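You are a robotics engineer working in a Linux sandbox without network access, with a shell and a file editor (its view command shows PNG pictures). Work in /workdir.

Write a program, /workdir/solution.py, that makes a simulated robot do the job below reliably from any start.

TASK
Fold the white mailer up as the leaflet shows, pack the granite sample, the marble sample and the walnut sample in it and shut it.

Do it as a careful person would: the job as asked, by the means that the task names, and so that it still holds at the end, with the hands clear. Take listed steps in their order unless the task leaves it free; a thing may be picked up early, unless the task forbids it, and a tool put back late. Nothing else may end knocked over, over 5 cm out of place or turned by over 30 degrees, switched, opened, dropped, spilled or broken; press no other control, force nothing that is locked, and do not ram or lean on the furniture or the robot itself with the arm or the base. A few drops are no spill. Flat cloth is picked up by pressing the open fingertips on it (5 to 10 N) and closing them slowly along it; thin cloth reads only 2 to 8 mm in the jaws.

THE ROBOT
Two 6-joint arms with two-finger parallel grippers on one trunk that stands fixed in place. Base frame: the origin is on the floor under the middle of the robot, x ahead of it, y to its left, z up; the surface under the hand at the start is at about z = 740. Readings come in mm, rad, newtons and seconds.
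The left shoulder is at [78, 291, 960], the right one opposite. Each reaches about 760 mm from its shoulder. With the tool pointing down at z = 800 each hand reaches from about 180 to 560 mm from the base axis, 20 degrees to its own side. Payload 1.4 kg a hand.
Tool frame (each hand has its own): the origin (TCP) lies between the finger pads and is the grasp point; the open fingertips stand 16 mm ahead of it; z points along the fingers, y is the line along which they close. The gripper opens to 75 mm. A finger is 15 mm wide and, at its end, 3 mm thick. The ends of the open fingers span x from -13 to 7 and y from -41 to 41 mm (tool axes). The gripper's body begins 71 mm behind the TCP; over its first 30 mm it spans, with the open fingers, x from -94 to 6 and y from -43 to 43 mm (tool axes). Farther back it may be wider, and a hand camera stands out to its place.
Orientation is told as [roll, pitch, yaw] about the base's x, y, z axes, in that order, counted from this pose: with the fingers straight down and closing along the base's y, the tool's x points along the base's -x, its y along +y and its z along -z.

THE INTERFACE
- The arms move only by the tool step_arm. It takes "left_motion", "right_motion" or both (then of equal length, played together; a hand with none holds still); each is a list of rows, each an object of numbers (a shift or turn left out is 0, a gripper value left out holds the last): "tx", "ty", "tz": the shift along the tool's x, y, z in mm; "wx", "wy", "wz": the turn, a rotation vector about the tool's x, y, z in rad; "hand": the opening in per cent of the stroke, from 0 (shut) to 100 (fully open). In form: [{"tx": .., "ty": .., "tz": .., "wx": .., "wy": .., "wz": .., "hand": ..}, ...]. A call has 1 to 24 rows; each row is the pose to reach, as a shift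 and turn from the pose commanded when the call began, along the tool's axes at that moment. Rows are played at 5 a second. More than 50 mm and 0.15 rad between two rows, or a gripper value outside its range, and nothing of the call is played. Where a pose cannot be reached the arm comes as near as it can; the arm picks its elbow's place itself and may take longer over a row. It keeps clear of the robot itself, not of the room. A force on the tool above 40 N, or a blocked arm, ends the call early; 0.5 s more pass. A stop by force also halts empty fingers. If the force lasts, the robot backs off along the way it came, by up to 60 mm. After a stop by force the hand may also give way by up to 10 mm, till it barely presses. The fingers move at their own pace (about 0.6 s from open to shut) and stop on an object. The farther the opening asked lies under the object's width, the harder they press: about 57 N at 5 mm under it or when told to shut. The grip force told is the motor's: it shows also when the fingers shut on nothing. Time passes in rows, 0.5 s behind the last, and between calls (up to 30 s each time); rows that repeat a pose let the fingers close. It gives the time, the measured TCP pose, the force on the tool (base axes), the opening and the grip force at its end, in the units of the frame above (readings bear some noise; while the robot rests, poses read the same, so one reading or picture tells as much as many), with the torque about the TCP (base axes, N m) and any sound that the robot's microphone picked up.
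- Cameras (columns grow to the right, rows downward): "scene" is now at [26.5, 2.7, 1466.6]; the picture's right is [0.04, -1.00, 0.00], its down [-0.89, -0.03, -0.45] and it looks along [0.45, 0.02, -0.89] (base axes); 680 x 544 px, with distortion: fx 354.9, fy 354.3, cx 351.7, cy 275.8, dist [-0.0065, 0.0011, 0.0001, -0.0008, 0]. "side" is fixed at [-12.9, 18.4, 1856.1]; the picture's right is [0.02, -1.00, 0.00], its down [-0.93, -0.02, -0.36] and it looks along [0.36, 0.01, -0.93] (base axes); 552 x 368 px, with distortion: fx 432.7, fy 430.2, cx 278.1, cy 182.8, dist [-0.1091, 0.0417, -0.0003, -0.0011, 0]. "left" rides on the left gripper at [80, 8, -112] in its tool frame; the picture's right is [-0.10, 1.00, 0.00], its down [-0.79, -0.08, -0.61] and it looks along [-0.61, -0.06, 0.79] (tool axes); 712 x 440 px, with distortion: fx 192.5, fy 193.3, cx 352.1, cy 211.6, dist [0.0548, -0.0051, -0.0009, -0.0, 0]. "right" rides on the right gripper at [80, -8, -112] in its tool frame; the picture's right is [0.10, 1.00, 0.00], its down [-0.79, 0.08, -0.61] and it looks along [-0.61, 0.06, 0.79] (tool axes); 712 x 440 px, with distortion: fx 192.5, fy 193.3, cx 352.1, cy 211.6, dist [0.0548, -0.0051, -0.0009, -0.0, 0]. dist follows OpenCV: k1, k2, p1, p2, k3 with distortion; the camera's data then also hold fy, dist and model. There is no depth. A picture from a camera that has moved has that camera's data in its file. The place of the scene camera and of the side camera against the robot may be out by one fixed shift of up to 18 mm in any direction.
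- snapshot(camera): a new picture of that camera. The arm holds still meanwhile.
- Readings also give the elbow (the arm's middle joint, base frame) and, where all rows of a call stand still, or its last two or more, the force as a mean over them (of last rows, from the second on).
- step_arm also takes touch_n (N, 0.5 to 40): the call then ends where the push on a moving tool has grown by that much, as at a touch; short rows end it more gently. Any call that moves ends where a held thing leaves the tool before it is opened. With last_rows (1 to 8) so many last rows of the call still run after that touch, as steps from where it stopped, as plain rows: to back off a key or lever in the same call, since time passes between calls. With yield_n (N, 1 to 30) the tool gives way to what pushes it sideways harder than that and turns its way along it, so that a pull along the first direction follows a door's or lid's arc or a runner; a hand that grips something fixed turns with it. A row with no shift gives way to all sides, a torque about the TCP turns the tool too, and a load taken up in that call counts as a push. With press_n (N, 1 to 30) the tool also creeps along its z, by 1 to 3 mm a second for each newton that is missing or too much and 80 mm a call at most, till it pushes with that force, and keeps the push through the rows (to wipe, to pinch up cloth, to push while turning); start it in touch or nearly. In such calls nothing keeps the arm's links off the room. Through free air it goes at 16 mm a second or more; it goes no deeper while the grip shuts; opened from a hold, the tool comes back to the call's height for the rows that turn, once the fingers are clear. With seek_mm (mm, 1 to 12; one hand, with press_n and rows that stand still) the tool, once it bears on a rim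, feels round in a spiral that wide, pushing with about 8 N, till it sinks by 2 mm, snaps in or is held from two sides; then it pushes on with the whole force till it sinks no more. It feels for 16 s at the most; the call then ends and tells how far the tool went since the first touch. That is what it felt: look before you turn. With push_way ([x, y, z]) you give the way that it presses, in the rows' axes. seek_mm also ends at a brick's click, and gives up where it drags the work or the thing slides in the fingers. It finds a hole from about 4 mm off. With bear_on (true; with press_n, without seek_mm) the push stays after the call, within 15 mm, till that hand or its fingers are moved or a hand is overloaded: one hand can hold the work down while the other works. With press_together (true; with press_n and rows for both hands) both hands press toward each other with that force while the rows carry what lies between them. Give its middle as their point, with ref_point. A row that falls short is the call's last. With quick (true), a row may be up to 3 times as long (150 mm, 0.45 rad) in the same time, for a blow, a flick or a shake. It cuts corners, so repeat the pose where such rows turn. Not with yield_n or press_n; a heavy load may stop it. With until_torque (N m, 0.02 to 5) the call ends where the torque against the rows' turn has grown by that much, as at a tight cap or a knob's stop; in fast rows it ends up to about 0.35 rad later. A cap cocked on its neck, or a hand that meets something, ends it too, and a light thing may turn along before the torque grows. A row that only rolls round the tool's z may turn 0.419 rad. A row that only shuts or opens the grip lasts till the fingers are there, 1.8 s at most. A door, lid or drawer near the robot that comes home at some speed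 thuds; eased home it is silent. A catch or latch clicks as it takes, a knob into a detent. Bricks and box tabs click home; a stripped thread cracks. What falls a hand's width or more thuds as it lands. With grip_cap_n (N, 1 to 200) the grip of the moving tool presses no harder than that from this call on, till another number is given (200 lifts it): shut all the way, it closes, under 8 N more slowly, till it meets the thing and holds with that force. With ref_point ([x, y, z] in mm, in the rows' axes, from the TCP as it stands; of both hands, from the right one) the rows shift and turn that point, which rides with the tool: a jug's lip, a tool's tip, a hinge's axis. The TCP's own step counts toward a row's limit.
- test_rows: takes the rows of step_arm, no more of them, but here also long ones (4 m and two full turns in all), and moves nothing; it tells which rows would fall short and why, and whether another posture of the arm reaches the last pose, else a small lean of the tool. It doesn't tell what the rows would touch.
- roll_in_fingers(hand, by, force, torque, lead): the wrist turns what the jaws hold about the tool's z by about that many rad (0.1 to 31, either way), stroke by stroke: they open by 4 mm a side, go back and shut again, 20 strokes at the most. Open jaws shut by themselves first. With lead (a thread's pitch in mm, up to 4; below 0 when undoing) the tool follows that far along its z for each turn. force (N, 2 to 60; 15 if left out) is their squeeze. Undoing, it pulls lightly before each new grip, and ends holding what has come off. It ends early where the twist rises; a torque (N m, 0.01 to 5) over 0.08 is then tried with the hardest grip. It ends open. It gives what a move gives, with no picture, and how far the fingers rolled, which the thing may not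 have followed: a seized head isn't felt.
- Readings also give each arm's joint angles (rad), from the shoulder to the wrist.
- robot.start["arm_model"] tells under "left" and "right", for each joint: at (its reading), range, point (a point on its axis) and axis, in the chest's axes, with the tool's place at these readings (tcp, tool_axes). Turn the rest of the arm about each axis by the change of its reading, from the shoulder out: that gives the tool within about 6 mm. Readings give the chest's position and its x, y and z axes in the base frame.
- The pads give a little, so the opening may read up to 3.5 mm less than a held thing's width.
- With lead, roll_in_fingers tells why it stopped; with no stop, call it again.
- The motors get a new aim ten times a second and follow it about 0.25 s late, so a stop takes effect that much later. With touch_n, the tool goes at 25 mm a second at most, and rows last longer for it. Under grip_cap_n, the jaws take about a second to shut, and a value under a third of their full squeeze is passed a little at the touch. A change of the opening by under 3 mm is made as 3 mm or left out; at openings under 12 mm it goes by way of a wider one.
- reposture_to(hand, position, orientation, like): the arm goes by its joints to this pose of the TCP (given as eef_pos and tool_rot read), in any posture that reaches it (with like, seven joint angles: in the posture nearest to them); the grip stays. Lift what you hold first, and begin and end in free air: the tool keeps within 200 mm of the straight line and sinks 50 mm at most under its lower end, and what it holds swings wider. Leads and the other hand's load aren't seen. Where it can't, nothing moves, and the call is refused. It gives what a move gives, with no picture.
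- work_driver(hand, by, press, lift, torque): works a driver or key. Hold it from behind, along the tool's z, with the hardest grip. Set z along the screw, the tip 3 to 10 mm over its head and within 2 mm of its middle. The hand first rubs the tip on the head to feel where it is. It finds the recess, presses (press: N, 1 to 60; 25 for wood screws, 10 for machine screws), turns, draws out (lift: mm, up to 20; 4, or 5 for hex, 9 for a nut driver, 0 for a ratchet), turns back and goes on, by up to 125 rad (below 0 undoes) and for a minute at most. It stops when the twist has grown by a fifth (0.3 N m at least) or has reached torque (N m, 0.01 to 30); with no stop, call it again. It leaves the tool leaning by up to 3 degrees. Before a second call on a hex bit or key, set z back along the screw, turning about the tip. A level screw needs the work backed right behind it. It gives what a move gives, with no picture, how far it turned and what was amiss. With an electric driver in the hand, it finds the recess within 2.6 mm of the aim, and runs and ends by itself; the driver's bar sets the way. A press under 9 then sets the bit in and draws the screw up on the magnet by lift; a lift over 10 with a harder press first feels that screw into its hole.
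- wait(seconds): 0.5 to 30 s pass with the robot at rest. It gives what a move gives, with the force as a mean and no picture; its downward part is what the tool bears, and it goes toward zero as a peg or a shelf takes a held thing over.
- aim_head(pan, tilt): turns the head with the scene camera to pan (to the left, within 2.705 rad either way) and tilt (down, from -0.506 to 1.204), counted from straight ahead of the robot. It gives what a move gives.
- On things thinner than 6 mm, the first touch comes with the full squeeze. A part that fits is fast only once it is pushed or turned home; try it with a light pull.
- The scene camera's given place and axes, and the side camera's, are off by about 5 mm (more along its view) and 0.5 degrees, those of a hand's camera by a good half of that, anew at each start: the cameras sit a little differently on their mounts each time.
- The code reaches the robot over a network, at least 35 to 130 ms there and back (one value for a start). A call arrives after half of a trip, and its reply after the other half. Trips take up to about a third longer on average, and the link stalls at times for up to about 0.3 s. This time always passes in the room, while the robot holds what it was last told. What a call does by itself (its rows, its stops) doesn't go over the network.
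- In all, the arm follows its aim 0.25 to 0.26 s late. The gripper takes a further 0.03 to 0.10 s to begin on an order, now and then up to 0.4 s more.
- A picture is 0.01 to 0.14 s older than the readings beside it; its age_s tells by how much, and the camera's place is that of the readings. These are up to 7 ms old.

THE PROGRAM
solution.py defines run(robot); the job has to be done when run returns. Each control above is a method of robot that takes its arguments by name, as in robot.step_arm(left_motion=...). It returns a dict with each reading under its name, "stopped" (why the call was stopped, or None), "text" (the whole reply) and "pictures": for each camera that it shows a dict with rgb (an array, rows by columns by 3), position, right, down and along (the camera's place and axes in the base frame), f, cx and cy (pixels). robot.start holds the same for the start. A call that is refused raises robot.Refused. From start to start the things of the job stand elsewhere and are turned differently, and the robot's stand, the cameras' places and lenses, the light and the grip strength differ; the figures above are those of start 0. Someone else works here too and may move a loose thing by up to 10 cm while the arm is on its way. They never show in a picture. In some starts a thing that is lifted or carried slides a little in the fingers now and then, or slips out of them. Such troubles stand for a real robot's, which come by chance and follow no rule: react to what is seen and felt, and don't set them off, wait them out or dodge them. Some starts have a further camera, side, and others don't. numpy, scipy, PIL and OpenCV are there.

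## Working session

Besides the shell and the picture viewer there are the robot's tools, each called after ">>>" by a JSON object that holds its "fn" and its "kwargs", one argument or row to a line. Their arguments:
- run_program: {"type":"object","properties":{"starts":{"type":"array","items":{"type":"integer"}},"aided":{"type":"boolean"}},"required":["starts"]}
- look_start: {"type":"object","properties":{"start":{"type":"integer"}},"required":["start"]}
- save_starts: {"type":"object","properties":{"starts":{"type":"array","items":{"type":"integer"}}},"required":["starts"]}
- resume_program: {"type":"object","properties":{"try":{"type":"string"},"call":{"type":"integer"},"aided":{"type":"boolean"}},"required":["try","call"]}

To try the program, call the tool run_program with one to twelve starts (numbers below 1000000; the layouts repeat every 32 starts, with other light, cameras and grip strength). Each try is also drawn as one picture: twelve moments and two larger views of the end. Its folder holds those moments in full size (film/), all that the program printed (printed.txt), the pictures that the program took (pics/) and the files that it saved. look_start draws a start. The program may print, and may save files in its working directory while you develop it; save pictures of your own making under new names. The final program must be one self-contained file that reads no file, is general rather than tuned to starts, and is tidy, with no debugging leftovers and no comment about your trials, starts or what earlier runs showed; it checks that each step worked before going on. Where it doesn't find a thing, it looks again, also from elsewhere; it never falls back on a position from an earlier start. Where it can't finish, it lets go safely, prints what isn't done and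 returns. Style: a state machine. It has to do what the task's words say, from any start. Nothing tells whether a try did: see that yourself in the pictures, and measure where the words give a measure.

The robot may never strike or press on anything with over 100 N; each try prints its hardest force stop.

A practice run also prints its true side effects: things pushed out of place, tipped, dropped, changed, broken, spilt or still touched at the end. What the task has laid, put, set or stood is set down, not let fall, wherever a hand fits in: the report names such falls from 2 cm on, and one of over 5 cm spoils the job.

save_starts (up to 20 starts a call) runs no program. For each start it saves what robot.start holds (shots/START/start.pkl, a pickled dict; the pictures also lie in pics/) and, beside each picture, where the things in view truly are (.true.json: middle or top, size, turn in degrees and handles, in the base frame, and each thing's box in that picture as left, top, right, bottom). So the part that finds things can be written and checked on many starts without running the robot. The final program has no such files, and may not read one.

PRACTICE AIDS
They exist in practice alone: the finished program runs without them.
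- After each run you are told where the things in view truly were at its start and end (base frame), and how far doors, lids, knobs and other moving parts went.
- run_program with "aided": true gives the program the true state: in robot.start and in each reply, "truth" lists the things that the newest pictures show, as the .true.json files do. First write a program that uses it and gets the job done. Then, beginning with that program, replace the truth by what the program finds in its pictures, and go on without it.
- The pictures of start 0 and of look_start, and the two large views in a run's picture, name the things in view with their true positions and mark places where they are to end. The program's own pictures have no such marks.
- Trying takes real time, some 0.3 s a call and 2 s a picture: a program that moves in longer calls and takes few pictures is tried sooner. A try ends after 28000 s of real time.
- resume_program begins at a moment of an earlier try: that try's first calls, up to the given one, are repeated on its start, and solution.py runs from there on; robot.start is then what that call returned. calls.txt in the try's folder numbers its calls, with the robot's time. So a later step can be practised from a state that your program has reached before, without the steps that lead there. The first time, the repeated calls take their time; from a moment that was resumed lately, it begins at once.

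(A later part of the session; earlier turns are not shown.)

```bash
cd /workdir; wc -l dev/lib/*.py
```

```text
   249 dev/lib/a_kin.py
   135 dev/lib/b_rig.py
   121 dev/lib/c_box.py
   331 dev/lib/d_see.py
   121 dev/lib/e_bench.py
   575 dev/lib/f_fold.py
   278 dev/lib/g_carry.py
   268 dev/lib/h_job.py
   108 dev/lib/x_dev.py
  2186 total
```

```bash
cd /workdir/dev; cat lib/h_job.py
```

```text
# ---------------------------------------------------------------- the job

# Poses (place, pointing, camera, in a hand's axes) like those of the work, from which the arms are calibrated.
CALIBRATION_POSES = [((235, -50, 130), (-0.3, 0.15, -1), (1, -0.7, 0)), ((70, -15, 80), HOLDING, OUTWARD),
                     ((240, -10, 65), (-0.19, 0, -1), FORWARD), ((70, 130, 80), (-0.3, 0.3, -1), (1, -0.7, 0)),
                     ((175, 100, 70), (-0.9, 0.05, -0.44), FORWARD), ((105, -12, 70), (0, 0.5, -1), FORWARD),
                     ((160, -40, 65), *ear_pose(15)), ((50, 18, 70), (-0.55, 0, -1), FORWARD),
                     ((200, 10, 100), (-0.87, 0.4, -0.58), (-0.5, -0.87, 0)), ((80, -115, 65), (-0.3, 0.25, -1), OUTWARD)]


class Job:
    """What is known of the bench, the mailer and the samples, and the looks that keep it up to date."""

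    def __init__(self, robot):
        self.rig, self.calibration = Rig(robot), Calibration()
        self.left, self.right = self.hands = [Hand(self, arm) for arm in self.rig.arms]
        self.station = Mailer(382, -10, -90)
        self.mailer = self.bench = None
        self.samples, self.packed = {}, {}
        self.tries, self.clicks, self.finished = Counter(), Counter(), set()

    def fold(self, name):
        return self.mailer.folds[name]

    def expect(self, folds):
        self.mailer.folds.update(folds)

    def missing(self):
        return [kind for kind in SAMPLES if kind not in self.samples and kind not in self.packed]

    def in_place(self, tolerance):
        return self.mailer.distance_from(self.station) < tolerance or self.fold("lid") > 75

    def stand_back(self):
        self.rig.swing(*[(hand.arm, hand.aside()) for hand in self.hands])

    def stand_wide(self):
        self.rig.swing(*[(arm, Step(vec(215, 430 * arm.side, 915), tool_axes(-EZ, (-1, 0.3 * arm.side, 0))))
                         for arm in self.rig.arms])

    def pictures(self, arms):
        return [self.rig.picture()] + [self.rig.picture(arm) for arm in arms]

    def look(self, doubts, arms=None):
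        """Measures the mailer's place and folds; searches for it if it is not where it was."""
        pictures = self.pictures(self.rig.arms if arms is None else arms)
        locked = {name for hand in self.hands if self.clicks[hand.end + "side"] > 1 for name in locked_folds(hand.end)}
        doubts = [(low, high) for low, high in doubts if locked.isdisjoint(low)]
        self.expect(dict.fromkeys(locked, 90))
        seen = self.mailer.changed()
        best = track(pictures, seen, doubts), seen
        if best[0] < 0.7:
            for seen in search_mailer(pictures[0], self.mailer, self.mailer.pose[2] + np.arange(-72, 73, 4))[:3]:
                best = max(best, (track(pictures, seen, doubts), seen), key=lambda pair: pair[0])
        if best[0] < 0.5:
            raise Trouble("the mailer is not seen")
        self.mailer = best[1]
        for hand in self.hands:
            if side_done(self, hand.end):
                self.expect(locked_folds(hand.end))

    def review(self, doubts):
        """Looks at what has come of a step, and again from farther off if the mailer is not made out."""
        try:
            self.look(doubts, None if "calibrate" in self.finished else [])
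        except Trouble:
            self.stand_wide()
            self.look(doubts, [])
            self.stand_back()
        self.station = choose_station(self.bench, self.mailer)

    def confirm(self, *arms):
        """Checks that the mailer is still where the hands are making for."""
        seen = self.mailer.changed()
        share = track(self.pictures(arms), seen, [])
        if share < 0.5 or seen.distance_from(self.mailer) > 8:
            raise Trouble("the mailer has moved")
        if arms:
            self.mailer.pose = seen.pose

    def survey(self, again):
        """Finds the flat blank and maps the bench."""
        self.stand_wide()
        self.rig.take(self.rig.robot.aim_head(pan=(0.0, 0.15, -0.15)[again % 3], tilt=1.1))
        picture = self.rig.picture()
        for blank in search_mailer(picture, self.station, range(-180, 180, 4))[:4]:
            if track([picture], blank, []) > 0.6:
                self.mailer, self.bench = Mailer(*blank.pose), Bench(picture, blank)
                return

    def calibrate(self, count):
        blank, before = Mailer(*self.mailer.pose), len(self.calibration.sightings)
        poses = CALIBRATION_POSES[:count]
        self.calibration.add(self.rig.picture(), blank)
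        for pair in zip(poses, poses[1:] + poses[:1]):
            self.rig.swing(*[(hand.arm, hand.step(*pose, mailer=Mailer(382, -10, -90)))
                             for hand, pose in zip(self.hands, pair)])
            for arm in self.rig.arms:
                self.calibration.add(self.rig.picture(arm), blank)
        self.stand_back()
        seen = blank.changed()
        still = track([self.rig.picture()], seen, []) > 0.6 and seen.distance_from(blank) < 5
        if not still or len(self.calibration.sightings) < before + count:
            self.calibration.forget(blank)
            raise Trouble("the blank was not seen well enough")
        self.mailer = seen

    def find_samples(self, again):
        """Looks for the missing samples from one place after another."""
        for stand in (self.stand_wide, self.stand_back)[::-1 if again % 2 else 1]:
            stand()
            pictures = self.pictures(self.rig.arms)
            for kind in self.missing():
                sample = search_sample(pictures, self.mailer, self.bench, kind, min(0.015 * again, 0.1))
                if sample and (np.abs(self.mailer.local(sample.p)[:2]) < (100, 60)).all():
                    self.packed[kind] = self.mailer.local(sample.p) + 3 * EZ
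                elif sample:
                    self.samples[kind] = sample
            if not self.missing():
                break
        self.stand_back()

    def withdraw(self, arm):
        """Sets down what a hand holds, draws it back along its fingers, and brings it up and out to its side."""
        rig, middle = self.rig, self.station.pose[1]
        if rig.carrying and 39 < arm.gap < 48 and arm.aim.grip == 0:
            with suppress(Trouble):
                rig.move((arm, lifted(arm.aim, TABLE + 5 - arm.aim.p[2])), speed=5, touch_n=10)
        now = arm.pose()._replace(grip=min(arm.gap + (10 if rig.carrying or arm.gap < 3 else 40), 75))
        back = now.p - 40 * now.R[:, 2]
        up = vec(*back[:2], max(back[2], TABLE + 100))
        out = vec(up[0], middle + arm.side * max(arm.side * (up[1] - middle), 220), up[2])
        for place in (now.p, now.p, back, up, out):
            with suppress(Trouble):
                rig.move((arm, arm.leaned(now._replace(p=place))), speed=15, grip_cap_n=200)
        rig.anchor(arm)

    def let_go(self):
        """Frees both hands, the one that holds the mailer down last, and stands back."""
        for _ in range(3):
            for hand in sorted(self.hands, key=lambda hand: hand.pinned is not None):
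                if hand.other.pinned:
                    with suppress(Trouble):
                        hand.other.press(10)
                self.withdraw(hand.arm)
                hand.pinned = None
            self.rig.carrying = False
            with suppress(Trouble):
                return self.stand_back()
        raise Trouble("the hands are not free")


# ---------------------------------------------------------------- the state machine

# A state: its action (job, earlier tries), whether its goal holds (job, degrees of slack), the folds that have to be
# measured after it, and how often it may be tried.
State = namedtuple("State", "act holds doubts tries", defaults=((), 5))


def folded(job, slack, wanted):
    return all(job.fold(name) >= angle - slack for name, angle in wanted.items())


def ears_begun(job):
    return any(job.fold(name) > 45 for name in NAMES if "ear" in name)


def ears_of(wall, low, high):
    return [doubt(f"{end} {wall} ear", low, high) for end in ("left", "right")]


def ears_state(end):
    ears = f"{end} front ear", f"{end} back ear"
    return State(lambda job, again: fold_ears(getattr(job, end), again),
                 lambda job, slack: folded(job, slack, dict.fromkeys(ears, EAR_WANTED)) or side_done(job, end + " "),
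                 [doubt("front", 65, 110), doubt("back", 65, 100)] + [doubt(ear, -60, 120) for ear in ears])


def side_state(end):
    shapes = ((0, 0, 0), (90, 90, 90)), ((0, 0, 0), (12, 115, 48)), ((45, 40, 10), (45, 80, 70))
    doubts = [(side_folds(end + " ", *low), side_folds(end + " ", *high)) for low, high in shapes]
    return State(lambda job, again: roll_side(getattr(job, end), again), lambda job, slack: side_done(job, end + " "),
                 doubts + [doubt(name, 0, 100) for name in side_folds(end + " ", 0, 0, 0)])


def packing_state(kind):
    return State(lambda job, again: pack_sample(job, kind, again), lambda job, slack: kind in job.packed, tries=8)


def wing_state(end):
    return State(lambda job, again: fold_wing(getattr(job, end), again),
                 lambda job, slack: folded(job, slack, {end + " wing": 89}) or job.fold("lid") > 75,
                 [doubt("lid", -20, 10), doubt(end + " wing", -10, 115)])


STATES = {
    "survey": State(Job.survey, lambda job, slack: job.mailer is not None),
    "calibrate": State(lambda job, again: job.calibrate(6), lambda job, slack: "calibrate" in job.finished),
    "find samples": State(Job.find_samples, lambda job, slack: not job.missing(), tries=12),
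    "clear bench": State(clear_bench, lambda job, slack: slack > 18 or side_done(job, "right ")
                         or not samples_in_the_way(job), tries=12),
    "bring mailer": State(drag_mailer, lambda job, slack: job.in_place(45), tries=12),
    "place mailer": State(drag_mailer, lambda job, slack: job.in_place((11 if job.fold("front") < 45 else 20) + slack), tries=10),
    "refine calibration": State(lambda job, again: job.calibrate(10),
                                lambda job, slack: "refine calibration" in job.finished),
    "front wall": State(fold_front_wall, lambda job, slack: folded(job, slack, {"front": 88}) or ears_begun(job),
                        [doubt("front", 0, 110)] + ears_of("front", -75, 10)),
    "lift lid": State(lift_lid, lambda job, slack: job.fold("back") > 25,
                      [doubt("back", 0, 70), doubt("right wing", 0, 60)]),
    "back wall": State(fold_back_wall, lambda job, slack: folded(job, slack, {"back": 87}) or ears_begun(job),
                       [doubt("back", 40, 105)] + ears_of("back", -75, 10)),
    "left ears": ears_state("left"),
    "right ears": ears_state("right"),
    "square walls": State(square_walls, lambda job, slack: side_done(job, "left ")
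                          or "square walls" in job.finished and folded(job, slack, {"front": 87, "back": 87}),
                          [doubt("front", 70, 105), doubt("back", 70, 100)]),
    "left side": side_state("left"),
    "flatten wing": State(flatten_wing, lambda job, slack: job.fold("right wing") < 12 + slack
                          or side_done(job, "right "), [doubt("right wing", -25, 50)]),
    "right side": side_state("right"),
    **{"pack " + kind: packing_state(kind) for kind in SAMPLES},
    "tuck flap": State(fold_tuck_flap, lambda job, slack: folded(job, slack, {"tuck": 55}),
                       [doubt("lid", -20, 10), doubt("tuck", -10, 90)]),
    "left wing": wing_state("left"),
    "right wing": wing_state("right"),
    "shut lid": State(shut_lid, lambda job, slack: job.fold("lid") > 81, [doubt("lid", -10, 92)]),
}


def next_state(job, last):
    """The first state whose goal does not hold. Goals are eased for states that are past or often tried."""
    order = list(STATES)
    for name, state in STATES.items():
        slack = 2 * max(job.tries[name] - 1, 0) + 3 * (order.index(name) < order.index(last))
        if not state.holds(job, slack):
            return name
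    return None


def perform(job, name):
    """Carries out a state's action, lets go if it goes wrong, and looks at what came of it."""
    state, errors = STATES[name], (Trouble, job.rig.robot.Refused)
    job.tries[name] += 1
    job.rig.clicks = job.clicks[name]
    try:
        state.act(job, job.tries[name] - 1)
        job.finished.add(name)
    except errors as trouble:
        print(f"{name}: {trouble}")
        job.let_go()
    job.clicks[name] = job.rig.clicks
    job.rig.anchor(*[arm for arm in job.rig.arms if arm.adrift])
    if job.mailer:
        job.review(state.doubts)


def run(robot):
    job, name = Job(robot), "survey"
    try:
        while name and job.tries[name] < STATES[name].tries:
            perform(job, name)
            name = next_state(job, name)
    except (Trouble, robot.Refused) as trouble:
        print(f"{name}: {trouble}")
    if name:
        print("Not done:", ", ".join(list(STATES)[list(STATES).index(name):]))
```

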